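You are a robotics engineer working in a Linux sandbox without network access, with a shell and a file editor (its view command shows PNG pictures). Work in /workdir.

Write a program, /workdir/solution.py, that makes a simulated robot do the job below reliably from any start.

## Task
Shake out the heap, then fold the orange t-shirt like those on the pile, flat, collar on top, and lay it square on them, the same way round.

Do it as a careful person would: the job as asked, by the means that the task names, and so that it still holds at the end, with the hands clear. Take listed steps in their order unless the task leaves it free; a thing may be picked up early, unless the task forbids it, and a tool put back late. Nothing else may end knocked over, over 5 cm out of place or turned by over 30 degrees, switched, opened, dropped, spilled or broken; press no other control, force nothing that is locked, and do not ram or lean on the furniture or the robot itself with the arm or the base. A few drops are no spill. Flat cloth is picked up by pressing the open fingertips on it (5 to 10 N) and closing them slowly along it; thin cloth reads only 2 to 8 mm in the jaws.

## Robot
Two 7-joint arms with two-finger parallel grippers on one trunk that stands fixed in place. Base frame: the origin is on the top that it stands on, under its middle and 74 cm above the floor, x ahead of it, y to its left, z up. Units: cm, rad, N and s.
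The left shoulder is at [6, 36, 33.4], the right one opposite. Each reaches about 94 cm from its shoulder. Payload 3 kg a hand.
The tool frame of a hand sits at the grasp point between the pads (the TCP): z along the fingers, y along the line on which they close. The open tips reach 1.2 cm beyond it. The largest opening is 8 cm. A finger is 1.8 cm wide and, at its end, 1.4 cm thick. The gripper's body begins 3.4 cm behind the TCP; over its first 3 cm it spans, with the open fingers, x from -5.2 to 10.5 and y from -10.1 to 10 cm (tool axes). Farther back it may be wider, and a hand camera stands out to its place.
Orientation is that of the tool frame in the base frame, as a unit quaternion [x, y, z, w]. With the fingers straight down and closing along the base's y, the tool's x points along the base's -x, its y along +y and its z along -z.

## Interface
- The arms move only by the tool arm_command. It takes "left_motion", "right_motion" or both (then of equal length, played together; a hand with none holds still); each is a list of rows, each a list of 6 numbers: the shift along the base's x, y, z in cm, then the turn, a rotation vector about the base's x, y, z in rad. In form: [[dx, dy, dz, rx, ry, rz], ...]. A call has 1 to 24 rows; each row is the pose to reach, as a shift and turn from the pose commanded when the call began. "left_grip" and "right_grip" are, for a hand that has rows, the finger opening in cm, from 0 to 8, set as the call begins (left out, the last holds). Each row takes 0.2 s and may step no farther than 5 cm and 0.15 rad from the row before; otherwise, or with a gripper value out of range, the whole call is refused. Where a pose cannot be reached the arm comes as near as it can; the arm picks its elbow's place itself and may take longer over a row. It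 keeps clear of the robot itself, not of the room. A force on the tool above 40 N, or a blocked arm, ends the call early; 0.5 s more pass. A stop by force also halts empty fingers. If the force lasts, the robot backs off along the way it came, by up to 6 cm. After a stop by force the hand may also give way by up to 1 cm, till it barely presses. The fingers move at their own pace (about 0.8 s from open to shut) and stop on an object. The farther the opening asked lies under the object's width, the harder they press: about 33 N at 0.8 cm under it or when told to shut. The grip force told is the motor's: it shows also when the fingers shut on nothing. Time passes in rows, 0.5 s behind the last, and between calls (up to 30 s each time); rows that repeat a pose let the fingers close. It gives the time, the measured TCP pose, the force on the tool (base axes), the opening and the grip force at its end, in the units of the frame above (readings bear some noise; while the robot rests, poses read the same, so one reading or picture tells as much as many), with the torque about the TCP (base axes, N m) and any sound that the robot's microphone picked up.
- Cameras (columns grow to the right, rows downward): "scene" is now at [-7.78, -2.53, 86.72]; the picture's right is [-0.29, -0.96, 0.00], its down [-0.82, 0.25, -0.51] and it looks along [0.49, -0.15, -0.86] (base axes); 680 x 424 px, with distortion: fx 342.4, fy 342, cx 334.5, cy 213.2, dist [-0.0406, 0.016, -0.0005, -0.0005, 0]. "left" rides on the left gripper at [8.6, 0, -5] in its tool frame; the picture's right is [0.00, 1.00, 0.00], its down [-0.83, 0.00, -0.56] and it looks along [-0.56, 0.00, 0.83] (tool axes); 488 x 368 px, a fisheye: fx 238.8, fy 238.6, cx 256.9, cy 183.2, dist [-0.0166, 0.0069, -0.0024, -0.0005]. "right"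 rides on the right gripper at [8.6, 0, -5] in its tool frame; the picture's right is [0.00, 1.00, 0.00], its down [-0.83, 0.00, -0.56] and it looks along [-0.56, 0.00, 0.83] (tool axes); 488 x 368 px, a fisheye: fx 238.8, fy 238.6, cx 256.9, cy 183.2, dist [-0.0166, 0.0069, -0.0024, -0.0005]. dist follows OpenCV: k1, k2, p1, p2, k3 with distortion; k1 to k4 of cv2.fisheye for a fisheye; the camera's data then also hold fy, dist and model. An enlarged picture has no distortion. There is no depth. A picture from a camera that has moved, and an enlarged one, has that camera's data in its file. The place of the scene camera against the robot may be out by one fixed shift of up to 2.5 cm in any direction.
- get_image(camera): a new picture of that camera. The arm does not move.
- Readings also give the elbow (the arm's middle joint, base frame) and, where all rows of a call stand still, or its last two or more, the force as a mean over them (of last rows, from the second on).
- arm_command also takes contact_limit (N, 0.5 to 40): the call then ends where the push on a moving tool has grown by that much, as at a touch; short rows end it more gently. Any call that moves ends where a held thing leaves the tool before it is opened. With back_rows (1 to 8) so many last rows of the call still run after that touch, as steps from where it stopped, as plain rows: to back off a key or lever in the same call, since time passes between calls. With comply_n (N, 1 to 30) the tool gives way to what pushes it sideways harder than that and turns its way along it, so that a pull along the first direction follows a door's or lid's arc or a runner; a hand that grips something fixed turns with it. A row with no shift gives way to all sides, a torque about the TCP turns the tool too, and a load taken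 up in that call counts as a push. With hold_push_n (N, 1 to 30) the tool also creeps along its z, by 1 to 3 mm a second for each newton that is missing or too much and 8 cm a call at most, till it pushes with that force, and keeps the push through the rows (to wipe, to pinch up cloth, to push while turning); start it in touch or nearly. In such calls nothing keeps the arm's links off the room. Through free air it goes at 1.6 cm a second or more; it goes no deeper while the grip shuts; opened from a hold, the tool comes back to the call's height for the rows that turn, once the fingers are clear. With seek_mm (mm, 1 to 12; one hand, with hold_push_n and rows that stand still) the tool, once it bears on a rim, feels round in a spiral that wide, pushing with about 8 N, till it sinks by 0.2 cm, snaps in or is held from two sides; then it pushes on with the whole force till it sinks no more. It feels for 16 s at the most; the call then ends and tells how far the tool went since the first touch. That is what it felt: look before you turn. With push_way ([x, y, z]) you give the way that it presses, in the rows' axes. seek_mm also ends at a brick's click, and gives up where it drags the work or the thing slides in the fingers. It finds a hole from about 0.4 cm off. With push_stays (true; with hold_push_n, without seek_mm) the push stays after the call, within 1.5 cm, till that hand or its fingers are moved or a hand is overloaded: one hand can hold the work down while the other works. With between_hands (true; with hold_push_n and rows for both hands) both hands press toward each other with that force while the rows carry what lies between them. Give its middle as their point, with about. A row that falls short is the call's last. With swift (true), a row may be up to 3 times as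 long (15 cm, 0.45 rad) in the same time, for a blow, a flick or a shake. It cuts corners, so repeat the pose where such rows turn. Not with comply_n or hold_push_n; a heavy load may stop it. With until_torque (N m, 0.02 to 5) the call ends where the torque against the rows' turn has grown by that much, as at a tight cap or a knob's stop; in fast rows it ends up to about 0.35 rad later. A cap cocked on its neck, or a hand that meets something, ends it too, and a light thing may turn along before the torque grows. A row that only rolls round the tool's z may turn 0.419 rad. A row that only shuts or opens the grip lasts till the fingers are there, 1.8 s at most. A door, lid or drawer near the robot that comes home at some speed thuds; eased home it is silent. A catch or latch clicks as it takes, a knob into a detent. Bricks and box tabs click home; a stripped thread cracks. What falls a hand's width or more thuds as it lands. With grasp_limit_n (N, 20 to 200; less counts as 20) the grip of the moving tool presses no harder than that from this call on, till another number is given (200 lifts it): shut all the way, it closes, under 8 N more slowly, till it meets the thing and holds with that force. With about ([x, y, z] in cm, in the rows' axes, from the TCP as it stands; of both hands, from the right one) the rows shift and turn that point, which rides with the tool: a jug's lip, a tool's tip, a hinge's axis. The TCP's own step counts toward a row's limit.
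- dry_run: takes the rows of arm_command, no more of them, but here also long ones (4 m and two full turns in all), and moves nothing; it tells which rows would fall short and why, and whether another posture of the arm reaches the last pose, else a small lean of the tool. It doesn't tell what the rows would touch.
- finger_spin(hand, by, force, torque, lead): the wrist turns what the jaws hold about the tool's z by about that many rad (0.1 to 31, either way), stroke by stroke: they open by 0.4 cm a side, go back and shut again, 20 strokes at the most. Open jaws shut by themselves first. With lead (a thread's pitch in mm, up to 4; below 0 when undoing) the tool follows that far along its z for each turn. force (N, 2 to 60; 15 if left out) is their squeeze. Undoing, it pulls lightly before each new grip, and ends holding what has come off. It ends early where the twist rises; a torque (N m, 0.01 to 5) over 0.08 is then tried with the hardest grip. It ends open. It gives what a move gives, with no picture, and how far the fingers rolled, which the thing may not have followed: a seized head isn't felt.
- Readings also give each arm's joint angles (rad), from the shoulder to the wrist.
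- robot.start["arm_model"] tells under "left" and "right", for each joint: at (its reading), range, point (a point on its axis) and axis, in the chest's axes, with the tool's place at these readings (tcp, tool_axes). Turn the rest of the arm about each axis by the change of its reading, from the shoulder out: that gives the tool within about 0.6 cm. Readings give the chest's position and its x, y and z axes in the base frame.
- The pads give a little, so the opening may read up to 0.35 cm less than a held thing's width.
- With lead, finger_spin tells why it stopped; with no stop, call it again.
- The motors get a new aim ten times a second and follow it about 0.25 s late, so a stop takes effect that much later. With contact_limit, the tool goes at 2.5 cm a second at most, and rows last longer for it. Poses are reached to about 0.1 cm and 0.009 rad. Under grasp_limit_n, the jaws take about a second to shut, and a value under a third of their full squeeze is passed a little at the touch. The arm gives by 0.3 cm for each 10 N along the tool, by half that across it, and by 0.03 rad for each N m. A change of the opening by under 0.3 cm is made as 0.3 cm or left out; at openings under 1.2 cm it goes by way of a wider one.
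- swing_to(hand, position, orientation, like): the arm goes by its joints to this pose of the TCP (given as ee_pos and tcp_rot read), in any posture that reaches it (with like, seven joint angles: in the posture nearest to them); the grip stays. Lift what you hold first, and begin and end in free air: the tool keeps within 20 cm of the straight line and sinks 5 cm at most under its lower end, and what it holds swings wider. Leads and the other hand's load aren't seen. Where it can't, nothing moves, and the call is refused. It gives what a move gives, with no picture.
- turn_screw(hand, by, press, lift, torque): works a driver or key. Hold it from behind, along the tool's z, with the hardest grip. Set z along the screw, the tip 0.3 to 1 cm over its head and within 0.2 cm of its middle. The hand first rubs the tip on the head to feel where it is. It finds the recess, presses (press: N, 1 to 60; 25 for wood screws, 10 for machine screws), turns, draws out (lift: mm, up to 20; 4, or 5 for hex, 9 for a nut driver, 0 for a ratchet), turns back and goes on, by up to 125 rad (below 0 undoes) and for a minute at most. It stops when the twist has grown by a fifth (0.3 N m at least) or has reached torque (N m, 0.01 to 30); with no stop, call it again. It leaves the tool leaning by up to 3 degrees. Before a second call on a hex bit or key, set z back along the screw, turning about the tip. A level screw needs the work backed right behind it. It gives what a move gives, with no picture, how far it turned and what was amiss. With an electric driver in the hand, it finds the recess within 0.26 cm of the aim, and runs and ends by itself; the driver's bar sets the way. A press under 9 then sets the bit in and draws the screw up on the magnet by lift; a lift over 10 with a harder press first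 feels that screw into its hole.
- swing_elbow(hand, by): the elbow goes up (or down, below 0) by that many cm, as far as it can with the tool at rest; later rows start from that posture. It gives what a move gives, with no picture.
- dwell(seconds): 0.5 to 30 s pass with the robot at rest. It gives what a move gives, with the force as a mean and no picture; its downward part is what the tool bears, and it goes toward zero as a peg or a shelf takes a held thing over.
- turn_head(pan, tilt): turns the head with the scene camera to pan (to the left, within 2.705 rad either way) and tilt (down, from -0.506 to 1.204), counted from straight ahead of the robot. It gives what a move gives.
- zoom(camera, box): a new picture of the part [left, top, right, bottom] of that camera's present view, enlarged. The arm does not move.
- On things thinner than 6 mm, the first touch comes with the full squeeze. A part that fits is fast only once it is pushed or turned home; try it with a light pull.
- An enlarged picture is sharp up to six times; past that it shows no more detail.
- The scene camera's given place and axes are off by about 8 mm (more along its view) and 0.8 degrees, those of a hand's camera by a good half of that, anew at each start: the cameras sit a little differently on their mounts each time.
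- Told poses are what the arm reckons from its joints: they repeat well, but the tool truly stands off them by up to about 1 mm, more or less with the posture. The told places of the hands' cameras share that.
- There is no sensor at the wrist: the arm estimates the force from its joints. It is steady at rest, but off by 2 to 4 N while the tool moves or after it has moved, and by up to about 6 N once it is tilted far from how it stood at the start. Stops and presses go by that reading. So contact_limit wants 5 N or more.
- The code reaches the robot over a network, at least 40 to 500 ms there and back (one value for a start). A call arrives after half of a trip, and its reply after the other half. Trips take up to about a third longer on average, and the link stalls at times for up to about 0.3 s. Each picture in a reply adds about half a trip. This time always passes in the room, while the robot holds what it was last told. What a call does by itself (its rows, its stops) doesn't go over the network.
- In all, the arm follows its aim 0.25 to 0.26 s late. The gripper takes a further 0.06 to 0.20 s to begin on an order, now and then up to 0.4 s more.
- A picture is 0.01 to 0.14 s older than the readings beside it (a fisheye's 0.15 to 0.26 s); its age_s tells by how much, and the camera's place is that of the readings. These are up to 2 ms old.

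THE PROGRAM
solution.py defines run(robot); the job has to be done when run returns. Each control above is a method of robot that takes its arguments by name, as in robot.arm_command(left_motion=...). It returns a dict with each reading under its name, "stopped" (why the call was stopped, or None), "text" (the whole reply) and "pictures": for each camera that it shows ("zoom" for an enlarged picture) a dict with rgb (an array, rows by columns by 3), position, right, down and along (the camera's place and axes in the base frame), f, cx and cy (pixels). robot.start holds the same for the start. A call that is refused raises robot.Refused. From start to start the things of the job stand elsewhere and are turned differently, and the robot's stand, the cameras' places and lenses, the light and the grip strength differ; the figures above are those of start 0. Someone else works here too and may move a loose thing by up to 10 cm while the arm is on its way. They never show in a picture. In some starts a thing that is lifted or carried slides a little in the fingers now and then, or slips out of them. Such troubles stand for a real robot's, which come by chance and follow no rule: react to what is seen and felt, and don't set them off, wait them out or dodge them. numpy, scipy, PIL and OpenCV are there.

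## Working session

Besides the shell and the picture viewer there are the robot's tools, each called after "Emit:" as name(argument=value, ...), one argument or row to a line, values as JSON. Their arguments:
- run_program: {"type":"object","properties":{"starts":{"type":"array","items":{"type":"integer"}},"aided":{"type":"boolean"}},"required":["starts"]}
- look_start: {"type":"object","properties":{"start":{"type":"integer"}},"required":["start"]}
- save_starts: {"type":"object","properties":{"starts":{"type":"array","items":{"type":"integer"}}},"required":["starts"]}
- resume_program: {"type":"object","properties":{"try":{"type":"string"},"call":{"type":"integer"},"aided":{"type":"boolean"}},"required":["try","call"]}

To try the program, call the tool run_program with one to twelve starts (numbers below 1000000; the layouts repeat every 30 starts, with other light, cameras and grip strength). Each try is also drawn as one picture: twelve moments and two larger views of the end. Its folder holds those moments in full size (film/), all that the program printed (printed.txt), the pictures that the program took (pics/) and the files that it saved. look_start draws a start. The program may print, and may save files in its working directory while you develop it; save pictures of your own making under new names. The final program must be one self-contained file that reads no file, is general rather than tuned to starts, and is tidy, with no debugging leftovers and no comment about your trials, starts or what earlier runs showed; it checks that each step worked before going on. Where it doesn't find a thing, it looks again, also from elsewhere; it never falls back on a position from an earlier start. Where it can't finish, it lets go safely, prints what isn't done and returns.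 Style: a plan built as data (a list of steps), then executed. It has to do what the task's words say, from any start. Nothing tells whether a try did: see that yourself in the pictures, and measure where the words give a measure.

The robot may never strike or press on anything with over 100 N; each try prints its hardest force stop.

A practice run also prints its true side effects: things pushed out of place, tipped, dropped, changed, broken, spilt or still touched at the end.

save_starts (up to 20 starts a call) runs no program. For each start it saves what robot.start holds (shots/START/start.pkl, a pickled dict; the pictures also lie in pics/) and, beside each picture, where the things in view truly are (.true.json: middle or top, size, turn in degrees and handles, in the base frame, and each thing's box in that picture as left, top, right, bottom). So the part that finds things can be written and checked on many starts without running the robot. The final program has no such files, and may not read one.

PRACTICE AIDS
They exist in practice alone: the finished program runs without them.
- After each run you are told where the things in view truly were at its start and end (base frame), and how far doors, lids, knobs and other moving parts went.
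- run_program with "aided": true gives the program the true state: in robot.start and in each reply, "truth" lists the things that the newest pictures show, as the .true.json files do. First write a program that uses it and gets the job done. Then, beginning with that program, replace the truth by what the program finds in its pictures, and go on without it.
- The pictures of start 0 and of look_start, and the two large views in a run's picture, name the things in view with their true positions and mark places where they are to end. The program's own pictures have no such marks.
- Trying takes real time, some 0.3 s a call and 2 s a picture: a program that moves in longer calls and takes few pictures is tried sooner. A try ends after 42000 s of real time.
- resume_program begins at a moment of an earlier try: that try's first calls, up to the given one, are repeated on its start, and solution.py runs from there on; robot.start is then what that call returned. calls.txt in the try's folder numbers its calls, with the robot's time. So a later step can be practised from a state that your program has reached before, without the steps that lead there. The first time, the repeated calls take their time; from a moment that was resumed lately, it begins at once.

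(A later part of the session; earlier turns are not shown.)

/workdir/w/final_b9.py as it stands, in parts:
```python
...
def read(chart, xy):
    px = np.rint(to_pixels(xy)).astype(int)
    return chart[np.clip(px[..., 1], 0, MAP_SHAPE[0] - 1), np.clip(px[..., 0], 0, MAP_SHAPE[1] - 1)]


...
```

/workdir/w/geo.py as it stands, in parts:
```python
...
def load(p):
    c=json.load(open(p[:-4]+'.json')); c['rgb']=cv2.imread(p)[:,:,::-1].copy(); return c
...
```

```bash
cd /workdir/runs; python3 - <<'E'
import pickle,numpy as np
R=pickle.load(open('/tmp/R.pkl','rb'))
for r in sorted(R,key=lambda r:r['col']):
    if r['run'] in('020','022'):
        L=open(f"/workdir/runs/{r['run']}_start{r['s']}/log.txt").read().split('\n')
        k=[i for i,l in enumerate(L) if l.startswith('PLACE')]
        if not k: continue
        k=k[0]; p=[i for i in range(k) if L[i].startswith('PINCH')][-1]
        import re
        w=[re.findall(r' w([\d.]+)',l) for l in L[p-1:k+4] if l.startswith('  t=')]
        aims=[l.strip()[4:] for l in L[p-9:p] if 'aim' in l]
        z=re.findall(r'[lr] \(([-\d. ]+)\)',L[p-1])
        print(r['s'],'col %+.1f rot %+3.0f'%(r['col'],r['rot']),L[k],z,' '.join('/'.join(x) for x in w),aims)
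E
L=022_start52/log.txt; n=$(grep -n PLACE $L | head -1 | cut -d: -f1); sed -n "$((n-22)),$((n+10))p" $L | cut -c1-250
```

```text
25 col -1.5 rot  -3 PLACE -1.0 45 ['49.9 -9.8 1.9', '36.0 -9.2 2.2'] 0.84/0.66 0.78/0.60 0.78/0.60 0.78/0.57 0.78/0.57 0.81/0.66 4.50/4.53 ['left [-0.1 -0.4] 0.19', 'right [ 0.1 -0.2] 0.08']
28 col -1.5 rot  -3 PLACE -1.0 45 ['50.3 -9.7 2.2', '36.4 -8.8 2.1'] 0.63/0.59 0.60/0.56 0.59/0.56 0.59/0.56 0.59/0.56 0.59/0.56 4.49/4.46 ['left [-0.1 -0.7] 0.06', 'right [0.1 0.1] 0.04']
26 col -1.4 rot  -4 PLACE -1.0 45 ['48.8 -10.6 1.9', '34.9 -10.0 2.2'] 0.65/0.68 0.65/0.65 0.65/0.65 0.62/0.62 0.62/0.62 0.65/0.65 4.54/4.54 ['left [ 0.1 -0.1] 0.12', 'right [-0.2 -0.8] 0.15']
29 col -1.3 rot  -4 PLACE -1.0 45 ['50.2 -10.2 1.9', '36.3 -9.8 2.3'] 0.65/0.94 0.61/0.83 0.61/0.83 0.61/0.79 0.61/0.79 0.61/0.79 4.54/4.50 ['left [0.1 0.3] 0.10', 'right [0.  0.4] 0.08']
49 col -1.1 rot  -5 PLACE -1.0 45 ['49.6 -9.4 1.8', '35.6 -9.9 2.3'] 0.74/0.74 0.66/0.67 0.66/0.67 0.66/0.67 0.66/0.66 0.66/0.67 4.45/4.48 ['left [-0.1 -0.3] 0.12', 'right [ 0.1 -0.3] 0.06']
37 col -0.7 rot  -0 PLACE -1.0 45 ['50.0 -9.4 2.0', '36.0 -8.6 2.0'] 0.67/0.66 0.66/0.61 0.66/0.61 0.66/0.61 0.66/0.61 0.66/0.61 4.46/4.50 ['left [-0.1 -0.9] 0.13', 'right [ 0.1 -0.1] 0.10']
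43 col -0.6 rot  -6 PLACE -1.0 45 ['51.3 -10.6 2.0', '37.7 -8.8 2.3'] 0.65/0.65 0.61/0.57 0.61/0.57 0.57/0.57 0.57/0.57 0.61/0.61 4.48/4.48 ['left [-0.2 -0.2] 0.15', 'right [-0.1 -0.3] 0.15']
38 col -0.3 rot  +0 PLACE -1.0 45 ['49.4 -9.2 2.2', '35.4 -10.0 2.3'] 0.70/0.78 0.68/0.72 0.67/0.70 0.67/0.70 0.67/0.70 0.67/0.70 4.46/4.50 ['left [-0.1 -0.3] 0.06', 'right [ 0.1 -0.8] 0.14']
24 col +0.2 rot  +0 PLACE -1.0 45 ['49.7 -9.3 2.1', '35.7 -8.7 2.3'] 0.68/0.65 0.65/0.61 0.61/0.61 0.61/0.61 0.61/0.61 0.61/0.61 4.48/4.48 ['left [-0.1  0.1] 0.04', 'right [ 0.1 -0.3] 0.06']
43 col +0.5 rot  -4 PLACE -1.0 45 ['51.3 -10.6 2.0', '37.7 -8.8 2.3'] 0.65/0.65 0.61/0.57 0.61/0.57 0.57/0.57 0.57/0.57 0.61/0.61 4.48/4.48 ['left [-0.2 -0.2] 0.15', 'right [-0.1 -0.3] 0.15']
50 col +0.6 rot  +0 PLACE -1.0 45 ['49.7 -9.5 1.8', '35.8 -9.6 2.2'] 0.74/0.84 0.65/0.71 0.65/0.68 0.65/0.68 0.65/0.68 0.65/0.68 4.46/4.50 ['left [0.  0.4] 0.09', 'right [-0.1 -0.8] 0.07']
39 col +1.3 rot  +5 PLACE -1.0 45 ['49.1 -9.3 2.0', '35.3 -11.0 2.3'] 0.70/0.82 0.64/0.72 0.64/0.72 0.62/0.70 0.61/0.70 0.62/0.70 4.51/4.51 ['left [-0.   0.4] 0.16', 'right [-0.1 -1. ] 0.13']
42 col +1.9 rot  +2 PLACE -1.0 45 ['49.6 -10.3 1.9', '35.8 -9.6 2.2'] 0.70/0.89 0.67/0.82 0.67/0.79 0.67/0.74 0.67/0.74 0.67/0.74 4.49/4.44 ['left [ 0.1 -0.6] 0.15', 'right [-0.  -0.9] 0.12']
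27 col +2.2 rot  +2 PLACE -1.0 45 ['50.6 -10.1 2.0', '36.9 -9.5 2.2'] 0.74/0.70 0.70/0.70 0.70/0.66 0.66/0.66 0.66/0.66 0.66/0.66 4.49/4.49 ['left [0.1 0.1] 0.04', 'right [ 0.  -0.1] 0.03']
53 col +2.2 rot  +4 PLACE -1.0 45 ['49.1 -9.3 1.9', '35.1 -9.8 2.2'] 0.66/0.82 0.62/0.74 0.62/0.74 0.62/0.70 0.62/0.70 0.62/0.70 4.52/4.52 ['left [-0.   0.3] 0.09', 'right [-0.1 -1. ] 0.09']
45 col +2.3 rot  +3 PLACE -1.0 45 ['49.4 -9.9 1.9', '35.5 -10.1 2.1'] 0.82/0.78 0.74/0.74 0.70/0.70 0.70/0.70 0.70/0.70 0.70/0.74 4.52/4.52 ['left [ 0.1 -0.4] 0.06', 'right [ 0. -0.] 0.13']
52 col +2.4 rot  +4 PLACE -1.0 45 ['48.9 -9.3 2.1', '34.8 -10.3 2.1'] 0.82/0.78 0.74/0.74 0.74/0.74 0.74/0.74 0.70/0.74 0.70/0.74 4.52/4.52 ['left [-0.1  0.4] 0.06', 'right [ 0.1 -0.8] 0.09']
40 col +2.4 rot +10 PLACE -1.0 45 ['49.2 -8.3 2.2', '35.4 -10.2 2.1'] 0.76/0.79 0.72/0.65 0.72/0.65 0.72/0.65 0.72/0.65 0.72/0.65 4.54/4.54 ['left [ 0.2 -1.1] 0.17', 'right [ 0.1 -1.9] 0.33']
47 col +2.5 rot  +4 PLACE -1.0 45 ['47.9 -8.8 2.1', '34.2 -11.8 2.0'] 0.80/0.82 0.72/0.75 0.72/0.75 0.70/0.74 0.70/0.74 0.70/0.74 4.51/4.54 ['left [0.  0.8] 0.14', 'right [-0.  -1.4] 0.17']
36 col +3.9 rot +11 PLACE -1.0 45 ['48.8 -8.6 2.0', '35.0 -10.6 1.9'] 0.65/0.87 0.61/0.79 0.61/0.76 0.60/0.75 0.58/0.73 0.58/0.73 4.49/4.54 ['left [-0.1 -0.2] 0.15', 'right [ 0.1 -1.8] 0.25']
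51 col +4.1 rot  +6 PLACE -1.0 45 ['49.4 -9.8 1.6', '35.5 -11.1 2.1'] 0.84/0.84 0.78/0.78 0.78/0.78 0.78/0.76 0.78/0.76 0.78/0.76 4.48/4.48 ['left [-0.   0.3] 0.08', 'right [-0.1 -0.7] 0.09']
44 col +4.9 rot +13 PLACE -1.0 45 ['48.4 -8.6 2.1', '34.9 -11.7 2.0'] 0.67/0.82 0.62/0.74 0.62/0.74 0.60/0.72 0.60/0.72 0.60/0.72 4.51/4.51 ['left [0.  0.9] 0.19', 'right [ 0.2 -1.2] 0.22']
  t=260.7 l (35.9 25.0 40.0) w4.02 F(-1 -1 0) e-4 q(0.7 -0.7 -0.1 2.5 -0.3 1.5 -0.9) r (36.0 -30.0 42.0) w3.98 F(1 -1 -0) e-11 q(0.2 -0.8 -0.0 2.6 -0.0 1.4 -1.4) 18s  
  t=263.0 l (50.1 25.1 40.0) w4.02 F(-2 -0 1) e7 q(0.6 -0.3 -0.2 2.2 -0.4 1.4 -1.1) r (36.0 -30.0 42.0) w3.98 F(2 -1 -1) e-11 q(0.2 -0.8 -0.0 2.6 -0.0 1.4 -1.4) 8s  
pile [36.9 35.6] 4.5 18.1 x 21.2 way 8 print 20.3 fill 1.01 jut [0.2 0.9]
  show 24 pile
table 55.4 -42.5 left_end 12.0
  t=265.6 l (35.0 1.9 42.0) w4.02 F(-2 0 2) e4 q(0.8 -0.4 0.0 2.2 0.0 1.3 -0.7) r (36.0 -30.0 42.0) w3.98 F(1 -1 -1) e-11 q(0.2 -0.8 -0.0 2.6 -0.0 1.4 -1.4) 10s {'SWING': 'left'} 
  t=269.2 l (49.0 4.0 14.8) w4.02 F(-1 -0 1) e18 q(0.8 0.3 -0.1 2.3 0.1 0.6 -2.6) r (34.6 -19.9 14.8) w3.98 F(-1 -0 -0) e3 q(-0.0 -0.3 0.6 2.9 0.4 0.6 0.3) 10s  
  t=271.4 l (49.0 4.0 14.8) w4.02 F(-2 -1 1) e18 q(0.8 0.3 -0.1 2.3 0.1 0.6 -2.6) r (34.5 -20.0 14.8) w3.98 F(-1 -1 -0) e6 q(0.5 -0.3 0.0 2.9 0.0 0.5 0.5) 7s {'SWING': 'right'} 
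  t=273.0 l (48.8 -9.6 11.8) w4.52 F(-1 0 -0) e24 q(0.8 0.6 -0.0 1.7 0.3 1.1 -2.5) r (34.7 -9.4 11.8) w4.49 F(-2 -0 2) e12 q(0.4 -0.0 0.3 2.8 -0.7 0.2 1.3) 5s {'left_grip': 4.5, 'right_grip': 4.5} 
  show 25 close
  aim left [-0.1  0.4] 0.06
  show 26 close
  aim right [ 0.1 -0.8] 0.09
  t=276.9 l (49.0 -9.2 2.8) w4.52 F(-1 0 0) e28 q(0.6 0.8 0.2 1.8 0.1 0.7 -2.5) r (34.6 -10.3 2.8) w4.49 F(-1 -0 2) e22 q(0.5 0.3 0.2 2.6 -1.3 0.2 1.9) 27s  
  t=278.8 l (48.8 -9.3 1.9) w4.52 F(-2 -0 6) e29 q(0.6 0.8 0.2 1.8 0.1 0.7 -2.5) r (34.6 -10.3 2.4) w4.49 F(-2 2 2) e22 q(0.5 0.4 0.1 2.6 -1.4 0.2 1.9) 75s {'hold_push_n': 7} 
  t=284.7 l (48.9 -9.3 2.1) w0.82 F(-1 -2 7) e29 q(0.6 0.8 0.2 1.8 0.1 0.7 -2.5) r (34.8 -10.3 2.1) w0.78 F(-0 -1 7) e22 q(0.5 0.4 0.1 2.6 -1.4 0.2 2.0) 285s {'left_grip': 0.0, 'right_grip': 0.0, 'hold_push_n': 7} 
PINCH {'left': ([48.9, -9.2], 1.5, -181, 12, 0.82), 'right': ([34.6, -10.2], 1.5, -1, 12, 0.78)}
  DRY 24 every row is in reach
  t=291.1 l (41.6 9.7 32.7) w0.74 F(-1 -1 0) e2 q(0.5 -0.4 0.1 2.5 0.2 0.9 -1.1) r (42.0 -4.8 32.8) w0.74 F(-1 -3 1) e9 q(1.2 -0.3 -0.5 2.4 0.0 0.9 -0.9) 251s  
  t=292.2 l (41.0 11.3 33.1) w0.74 F(-1 -2 -0) e1 q(0.5 -0.4 0.1 2.5 0.2 0.9 -1.0) r (42.9 -3.4 33.1) w0.74 F(-0 1 -1) e9 q(1.2 -0.2 -0.5 2.3 0.1 0.9 -1.0) 34s  
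  t=295.8 l (38.8 43.7 32.1) w0.74 F(-1 -2 0) e6 q(0.2 -0.2 -0.4 2.3 0.0 1.7 -1.7) r (40.9 29.0 32.0) w0.74 F(-1 1 -1) e18 q(1.2 0.7 -0.3 1.1 0.5 1.4 -0.9) 130s  
  DRY 12 every row is in reach
PLACE -1.0 45
  t=298.7 l (24.4 41.7 30.5) w0.70 F(0 -1 -1) e-4 q(0.1 -0.6 -0.4 2.7 -0.1 1.8 -1.6) r (26.4 27.0 30.7) w0.74 F(0 0 -1) e16 q(1.2 0.6 -0.2 1.4 0.8 1.6 -0.8) 115s  
  t=302.9 l (45.3 44.5 8.1) w0.70 F(-1 0 -0) e27 q(0.1 0.5 -0.4 2.2 0.3 1.3 -1.9) r (47.3 29.8 8.2) w0.74 F(-1 1 1) e20 q(1.2 1.1 -0.4 1.1 0.7 1.0 -1.0) 164s  
  t=304.4 l (45.3 44.5 8.1) w4.52 F(-1 1 -1) e27 q(0.1 0.5 -0.4 2.2 0.3 1.3 -1.9) r (47.3 29.8 8.1) w4.52 F(-0 -0 -0) e20 q(1.2 1.1 -0.4 1.1 0.7 1.0 -1.0) 55s {'left_grip': 4.5, 'right_grip': 4.5} 
  t=310.1 l (46.1 40.0 30.1) w4.52 F(-1 0 -0) e1 q(0.2 -0.4 -0.3 2.6 -0.3 1.0 -1.4) r (42.0 -55.0 29.9) w4.52 F(0 -2 3) e-6 q(0.7 -0.9 -1.1 2.5 -0.8 1.3 -1.4) 56s  
  t=312.0 l (36.0 25.1 40.0) w4.52 F(-2 -0 -1) e-6 q(0.4 -0.7 0.1 2.5 -0.2 1.5 -1.0) r (42.0 -55.0 29.9) w4.52 F(0 -1 3) e-6 q(0.7 -0.9 -1.1 2.5 -0.8 1.3 -1.4) 5s  
  t=314.3 l (50.0 25.0 40.0) w4.52 F(-2 -1 -0) e6 q(0.3 -0.2 0.0 2.2 -0.3 1.4 -1.1) r (42.0 -55.0 30.0) w4.52 F(0 -1 2) e-6 q(0.7 -0.9 -1.1 2.5 -0.8 1.3 -1.4) 8s  
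pile [37.2 35.4] 7.75 18.8 x 22.6 way 11 print 15.6 fill 1.01 jut [0.6 1.3]
  show 27 pile
  t=317.9 l (45.0 2.1 40.0) w4.52 F(-2 -0 -0) e8 q(0.5 -0.1 0.2 2.0 0.0 1.2 -0.9) r (42.0 -55.0 29.9) w4.52 F(-1 -1 2) e-6 q(0.7 -0.9 -1.1 2.5 -0.8 1.3 -1.4) 10s  
FINAL {} {}
```

```bash
cd /workdir/runs; L=022_start52/log.txt; n=$(grep -n PLACE $L | head -1 | cut -d: -f1); sed -n "$((n-52)),$((n-22))p" $L | cut -c1-250
```

```text
PINCH {'left': ([46.1, 7.4], 2.1, -95, 0, 0.31), 'right': ([51.1, -25.1], 1.3, 36, 0, 0.23)}
FAR {'left': ([11.9, 1.3], 8.2), 'right': ([20.3, 33.5], 10.7)} [ 42.9 -11.6] -95.0 [-7.000e-03  9.328e+00]
  t=212.1 l (48.2 7.8 2.8) w0.31 F(-2 0 1) e20 q(1.1 0.6 -0.4 2.5 0.0 -0.2 -0.9) r (45.1 -24.5 3.5) w0.23 F(-0 -1 1) e23 q(0.3 0.3 -0.1 2.7 -0.3 0.0 -0.0) 120s  
  t=213.6 l (48.2 7.8 2.8) w4.02 F(-2 0 1) e20 q(1.1 0.6 -0.4 2.5 0.0 -0.2 -0.9) r (45.1 -24.5 3.5) w4.02 F(-0 -1 1) e23 q(0.3 0.3 -0.1 2.7 -0.3 0.0 -0.0) 44s {'left_grip': 4.0, 'right_grip': 4.0} 
  t=215.1 l (44.6 8.1 12.0) w4.02 F(-3 -1 -0) e12 q(1.6 0.3 -0.9 2.7 0.0 0.0 -0.9) r (44.9 -27.5 12.8) w4.02 F(1 -2 -0) e13 q(0.1 -0.0 0.2 2.8 -0.1 0.3 -0.3) 50s  
  t=217.8 l (35.0 2.0 42.0) w4.02 F(-2 -0 1) e4 q(0.8 -0.4 0.0 2.2 0.0 1.3 -0.7) r (44.9 -27.4 12.8) w4.02 F(1 -2 -1) e13 q(0.1 -0.0 0.2 2.8 -0.1 0.3 -0.3) 12s {'SWING': 'left'} 
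  t=220.4 l (35.0 2.0 42.0) w4.02 F(-3 -0 1) e4 q(0.9 -0.4 0.0 2.2 0.0 1.3 -0.7) r (35.9 -30.0 42.0) w4.02 F(0 -1 1) e-11 q(0.2 -0.8 -0.0 2.6 -0.0 1.4 -1.4) 8s {'SWING': 'right'} 
MEASURE strip [ 42.4 -11.1] -94 18.1 x 43.1 fill 1.00 jut [0.5 1.2]
  show 20 strip
STEP fold it in half
  t=226.2 l (50.6 8.7 14.3) w4.02 F(-2 0 1) e18 q(0.7 0.2 -0.2 2.3 0.1 0.6 -2.7) r (34.9 -14.3 14.2) w4.02 F(-2 -2 0) e6 q(-0.0 -0.2 0.8 2.8 0.3 0.5 0.5) 21s  
  t=228.5 l (50.5 8.7 14.3) w4.02 F(-2 -0 1) e18 q(0.7 0.2 -0.2 2.3 0.1 0.6 -2.7) r (34.9 -14.4 14.2) w4.02 F(2 0 -1) e8 q(0.6 -0.2 0.0 2.9 0.0 0.5 0.7) 8s {'SWING': 'right'} 
  t=230.8 l (50.5 8.7 11.2) w4.02 F(-1 -1 1) e23 q(0.7 0.4 -0.2 2.1 0.3 1.0 -2.9) r (36.3 9.6 11.2) w4.02 F(-1 -2 1) e17 q(0.9 0.3 0.1 2.3 -0.5 0.5 1.5) 8s {'left_grip': 4.0, 'right_grip': 4.0} 
  show 21 close
  aim left [ 0.1 -0. ] 0.06
  show 22 close
  aim right [ 0.  -0.1] 0.04
  t=234.3 l (50.6 8.7 2.2) w4.02 F(-1 0 3) e26 q(0.7 0.6 -0.1 2.1 0.3 0.6 -3.0) r (36.4 9.6 2.2) w4.02 F(-1 -3 2) e20 q(0.9 0.6 0.0 2.2 -0.6 0.4 1.6) 26s  
  t=235.8 l (50.5 8.7 1.8) w4.02 F(-1 -0 1) e26 q(0.7 0.6 -0.1 2.1 0.3 0.6 -3.0) r (36.5 9.5 1.9) w4.02 F(-0 -2 3) e20 q(0.9 0.6 0.0 2.2 -0.6 0.4 1.6) 42s {'hold_push_n': 7} 
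  t=237.6 l (50.5 8.7 1.8) w0.31 F(-2 0 8) e26 q(0.7 0.6 -0.1 2.1 0.4 0.6 -3.0) r (36.5 9.5 1.9) w0.27 F(-2 -3 6) e20 q(0.9 0.6 0.0 2.2 -0.6 0.4 1.6) 57s {'left_grip': 0.0, 'right_grip': 0.0, 'hold_push_n': 7} 
PINCH {'left': ([50.6, 8.7], 1.3, -184, 12, 0.31), 'right': ([36.4, 9.5], 1.3, -4, 12, 0.27)}
  DRY 18 every row is in reach
  t=242.9 l (48.8 -23.4 4.8) w0.31 F(-1 1 0) e27 q(0.8 1.1 0.0 1.2 0.3 1.1 -2.5) r (34.2 -22.5 4.7) w0.27 F(-0 -1 1) e18 q(0.5 0.2 -0.0 2.8 -1.1 0.5 1.6) 145s  
  t=244.4 l (48.8 -23.4 4.7) w4.02 F(-0 -0 0) e27 q(0.8 1.1 0.0 1.2 0.3 1.1 -2.5) r (34.1 -22.5 4.7) w3.98 F(-1 -0 1) e18 q(0.5 0.2 -0.0 2.8 -1.1 0.5 1.6) 50s {'left_grip': 4.0, 'right_grip': 4.0} 
  t=249.2 l (50.6 3.5 19.0) w4.02 F(-1 -1 2) e21 q(-0.1 0.3 0.7 2.2 -0.3 0.8 -2.4) r (34.2 -19.5 19.0) w3.98 F(0 1 1) e3 q(0.8 -0.4 -0.3 2.9 -0.2 0.7 0.7) 91s  
  t=252.5 l (35.0 2.0 42.0) w4.02 F(-1 -0 -0) e4 q(0.8 -0.4 0.0 2.2 0.0 1.3 -0.7) r (34.2 -19.5 19.0) w3.98 F(0 1 1) e3 q(0.8 -0.4 -0.3 2.9 -0.2 0.7 0.7) 11s {'SWING': 'left'} 
  t=256.4 l (35.0 2.0 42.0) w4.02 F(-1 -0 -0) e4 q(0.8 -0.4 0.0 2.2 0.0 1.3 -0.7) r (36.0 -30.0 42.0) w3.98 F(1 -1 1) e-11 q(0.2 -0.8 -0.0 2.6 -0.0 1.4 -1.4) 13s {'SWING': 'right'} 
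MEASURE packet [ 41.4 -19.1] -91 18.3 x 22.1 fill 1.01 jut [0.4 1.1]
  show 23 packet
STEP lay it on the pile
  t=260.7 l (35.9 25.0 40.0) w4.02 F(-1 -1 0) e-4 q(0.7 -0.7 -0.1 2.5 -0.3 1.5 -0.9) r (36.0 -30.0 42.0) w3.98 F(1 -1 -0) e-11 q(0.2 -0.8 -0.0 2.6 -0.0 1.4 -1.4) 18s  
```

```bash
cd /workdir/w; cat > t50.py <<'E'
import pickle,numpy as np,re,glob,itertools,ast
R=pickle.load(open('/tmp/R.pkl','rb'))
rows=[]
for run in('018','019','020','022'):
  for d in sorted(glob.glob(f'/workdir/runs/{run}_start*')):
    s=d.split('start')[1]; L=open(d+'/log.txt').read().split('\n')
    for k in [i for i,l in enumerate(L) if l.startswith('PLACE')]:
        P=[i for i in range(k) if L[i].startswith('PINCH')]; p2,p1=P[-1],P[-2]
        ms=[l for l in L[:p1] if l.startswith('MEASURE strip')]
        if not ms: continue
        m=[float(x) for x in re.findall(r'-?\d+\.?\d*',ms[-1])]
        mp=[float(x) for x in re.findall(r'-?\d+\.?\d*',[l for l in L[:p2] if l.startswith('MEASURE packet')][-1])]
        g1=ast.literal_eval(L[p1][6:]); g2=ast.literal_eval(L[p2][6:])
        ang=lambda g:(np.degrees(np.arctan2(*(np.array(g['right'][0])-g['left'][0])[::-1]))+360)%360-180
        tcp=lambda l:[np.array([float(v) for v in x.split()]) for x in re.findall(r'[lr] \(([-\d. ]+)\)',l)]
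        land=tcp([l for l in L[p1:] if l.startswith('  t=')][0])
        sa=m[2]+90
        lat=lambda xy:(np.array(xy)-m[:2])@np.array([np.cos(np.radians(m[2]-90)),np.sin(np.radians(m[2]-90))])
        rr=[r for r in R if r['run']==run and r['s']==s]
        r=dict(hem=ang(g1)-sa,fold=ang(g2)-sa,dang=mp[2]-m[2],lat1=lat((np.array(g1['left'][0])+g1['right'][0])/2),lat2=lat((np.array(g2['left'][0])+g2['right'][0])/2),y=g1['left'][0][1],sa=sa,wl=g1['left'][4],wr=g1['right'][4],
          land=(np.degrees(np.arctan2(*(land[1]-land[0])[1::-1]))+360)%360-180-sa,landy=land[0][1],col=rr[-1]['col'] if rr else np.nan,tipturn=rr[-1]['tipturn'] if rr and run=='022' else np.nan)
        rows.append(r); print(run,s,' '.join(f'{k} {v:+.1f}' if k[0]!='w' else f'{v:.2f}' for k,v in r.items()))
K=list(rows[0]); X={k:np.array([r[k] for r in rows]) for k in K}
for k in K:
    def c(t):
        ok=np.isfinite(X[k])&np.isfinite(X[t]); return np.corrcoef(X[k][ok],X[t][ok])[0,1]
    print(f"{k:8s} {np.nanmean(X[k]):+.2f} sd {np.nanstd(X[k]):.2f} r(fold) {c('fold'):+.2f} r(col) {c('col'):+.2f}")
E
python3 t50.py
```

```text
018 12 hem -1.6 fold +6.0 dang +5.0 lat1 +0.2 lat2 +0.5 y +9.5 sa -2.0 0.25 0.25 land +0.1 landy -23.2 col +nan tipturn +nan
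018 13 hem +0.2 fold +5.1 dang +3.0 lat1 +0.2 lat2 +0.8 y +9.0 sa -1.0 0.31 0.39 land +0.2 landy -23.1 col +nan tipturn +nan
018 14 hem -2.7 fold +3.0 dang +4.0 lat1 -0.1 lat2 +0.5 y +8.0 sa -3.0 0.67 0.32 land +1.0 landy -23.2 col +nan tipturn +nan
018 17 hem -0.8 fold +2.8 dang +2.0 lat1 +0.4 lat2 +0.8 y +5.5 sa -2.0 0.28 0.36 land +0.4 landy -23.2 col +nan tipturn +nan
018 18 hem +0.2 fold +9.1 dang +6.0 lat1 +0.2 lat2 +0.6 y +9.5 sa -3.0 0.47 0.25 land +0.7 landy -23.3 col +nan tipturn +nan
019 30 hem -1.5 fold +8.3 dang +6.0 lat1 +0.9 lat2 +0.7 y +8.4 sa -3.0 0.42 0.36 land +1.1 landy -23.0 col +nan tipturn +nan
019 31 hem -2.1 fold -1.3 dang -3.0 lat1 -0.3 lat2 -1.3 y +8.7 sa -6.0 0.60 0.44 land -0.3 landy -23.5 col +nan tipturn +nan
019 32 hem -1.2 fold -0.0 dang +0.0 lat1 -0.0 lat2 -0.6 y +7.4 sa -4.0 0.36 0.34 land +0.1 landy -23.4 col +nan tipturn +nan
019 33 hem -2.2 fold -1.8 dang +0.0 lat1 +0.7 lat2 +0.5 y +9.7 sa -3.0 0.24 0.19 land +0.3 landy -18.1 col +nan tipturn +nan
019 34 hem +1.0 fold +7.9 dang +0.0 lat1 +1.2 lat2 -0.2 y +8.7 sa +1.0 0.38 0.67 land +0.9 landy -22.8 col +nan tipturn +nan
019 34 hem +1.8 fold +7.0 dang +5.0 lat1 +0.2 lat2 +0.5 y +8.7 sa -3.0 0.35 0.45 land +1.4 landy -23.2 col +nan tipturn +nan
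019 35 hem +3.8 fold +7.0 dang +1.0 lat1 -0.1 lat2 +0.9 y +6.2 sa -1.0 0.29 0.47 land -0.2 landy -23.1 col +nan tipturn +nan
019 54 hem +1.1 fold +4.0 dang +1.0 lat1 +0.1 lat2 +1.3 y +5.5 sa -6.0 0.35 0.35 land +0.2 landy -23.6 col +nan tipturn +nan
019 55 hem -4.8 fold +0.0 dang +3.0 lat1 -0.0 lat2 +0.4 y +10.7 sa +0.0 0.40 0.43 land +0.8 landy -18.4 col +nan tipturn +nan
019 56 hem +1.2 fold +6.8 dang +4.0 lat1 +0.2 lat2 +0.4 y +8.7 sa -4.0 0.57 0.42 land +0.1 landy -23.2 col +nan tipturn +nan
019 57 hem -0.2 fold +5.0 dang +5.0 lat1 +0.1 lat2 +0.6 y +8.4 sa -3.0 0.45 0.50 land +0.3 landy -21.0 col +nan tipturn +nan
019 58 hem -1.9 fold +8.3 dang +7.0 lat1 +0.5 lat2 +1.1 y +8.7 sa -3.0 0.44 0.44 land +0.7 landy -23.3 col +nan tipturn +nan
019 59 hem +2.8 fold +9.3 dang +6.0 lat1 +0.9 lat2 +1.3 y +5.4 sa -2.0 0.29 0.29 land +0.8 landy -23.1 col +nan tipturn +nan
020 36 hem +5.0 fold +9.0 dang +3.0 lat1 +0.4 lat2 +1.3 y +8.2 sa -1.0 0.29 0.38 land +0.6 landy -23.0 col +3.9 tipturn +nan
020 37 hem -1.8 fold +0.2 dang +3.0 lat1 +0.6 lat2 +0.0 y +8.5 sa -3.0 0.35 0.38 land +0.6 landy -23.3 col -0.7 tipturn +nan
020 38 hem +1.2 fold +6.0 dang +4.0 lat1 +0.2 lat2 +0.5 y +10.0 sa -2.0 0.36 0.36 land +1.2 landy -23.1 col -0.3 tipturn +nan
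020 39 hem +6.0 fold +10.1 dang +4.0 lat1 +0.5 lat2 +0.8 y +9.2 sa -2.0 0.34 0.38 land +0.1 landy -23.2 col +1.3 tipturn +nan
020 40 hem +4.3 fold +7.1 dang +4.0 lat1 +1.3 lat2 +2.6 y +9.0 sa +1.0 0.22 0.29 land +0.2 landy -22.8 col +2.4 tipturn +nan
020 42 hem -3.1 fold +2.2 dang +1.0 lat1 +0.4 lat2 -0.2 y +7.2 sa -5.0 0.43 0.38 land +0.7 landy -23.5 col +1.9 tipturn +nan
020 43 hem -4.0 fold -0.3 dang -1.0 lat1 +0.1 lat2 -1.7 y +6.5 sa -7.0 0.49 0.30 land +0.4 landy -23.5 col -0.6 tipturn +nan
020 43 hem -2.9 fold -5.3 dang -2.0 lat1 -0.4 lat2 -0.8 y +9.0 sa -4.0 0.46 0.30 land +0.1 landy -22.9 col -0.6 tipturn +nan
020 44 hem +13.1 fold +12.9 dang +5.0 lat1 +0.7 lat2 +1.7 y +10.5 sa +0.0 0.24 0.36 land +0.8 landy -23.0 col +4.9 tipturn +nan
020 45 hem -1.9 fold +4.2 dang +6.0 lat1 +0.0 lat2 +0.4 y +9.7 sa -3.0 0.55 0.39 land +1.1 landy -23.3 col +2.3 tipturn +nan
020 46 hem +1.8 fold +1.0 dang +2.0 lat1 +0.1 lat2 +0.1 y +7.7 sa -3.0 0.49 0.38 land +0.6 landy -23.3 col +nan tipturn +nan
020 47 hem +6.2 fold +11.1 dang +3.0 lat1 +0.2 lat2 +1.5 y +8.0 sa +1.0 0.19 0.38 land -0.6 landy -23.0 col +2.5 tipturn +nan
022 24 hem -0.1 fold +4.0 dang +2.0 lat1 -0.1 lat2 +0.6 y +5.2 sa -6.0 0.42 0.30 land +0.5 landy -23.6 col +0.2 tipturn +0.2
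022 25 hem -3.3 fold +2.0 dang +3.0 lat1 +0.6 lat2 -0.4 y +7.7 sa -4.0 0.30 0.24 land +0.5 landy -23.4 col -1.5 tipturn +3.6
022 26 hem -0.0 fold +2.4 dang -1.0 lat1 +0.2 lat2 +0.3 y +9.7 sa -4.0 0.30 0.46 land -0.3 landy -23.3 col -1.4 tipturn +0.2
022 27 hem -1.9 fold +3.0 dang +2.0 lat1 +0.5 lat2 -0.4 y +9.0 sa -5.0 0.27 0.27 land -0.2 landy -23.4 col +2.2 tipturn +1.8
022 28 hem -2.2 fold -0.2 dang +3.0 lat1 +0.2 lat2 -0.2 y +7.7 sa -3.0 0.35 0.26 land +0.3 landy -23.3 col -1.5 tipturn +5.7Traceback (most recent call last):
  File "/workdir/w/t50.py", line 20, in <module>
    r=dict(hem=ang(g1)-sa,fold=ang(g2)-sa,dang=mp[2]-m[2],lat1=lat((np.array(g1['left'][0])+g1['right'][0])/2),lat2=lat((np.array(g2['left'][0])+g2['right'][0])/2),y=g1['left'][0][1],sa=sa,wl=g1['left'][4],wr=g1['right'][4],
               ~~~^^^^
  File "/workdir/w/t50.py", line 14, in <lambda>
    ang=lambda g:(np.degrees(np.arctan2(*(np.array(g['right'][0])-g['left'][0])[::-1]))+360)%360-180
                                                   ~^^^^^^^^^
KeyError: 'right'
```

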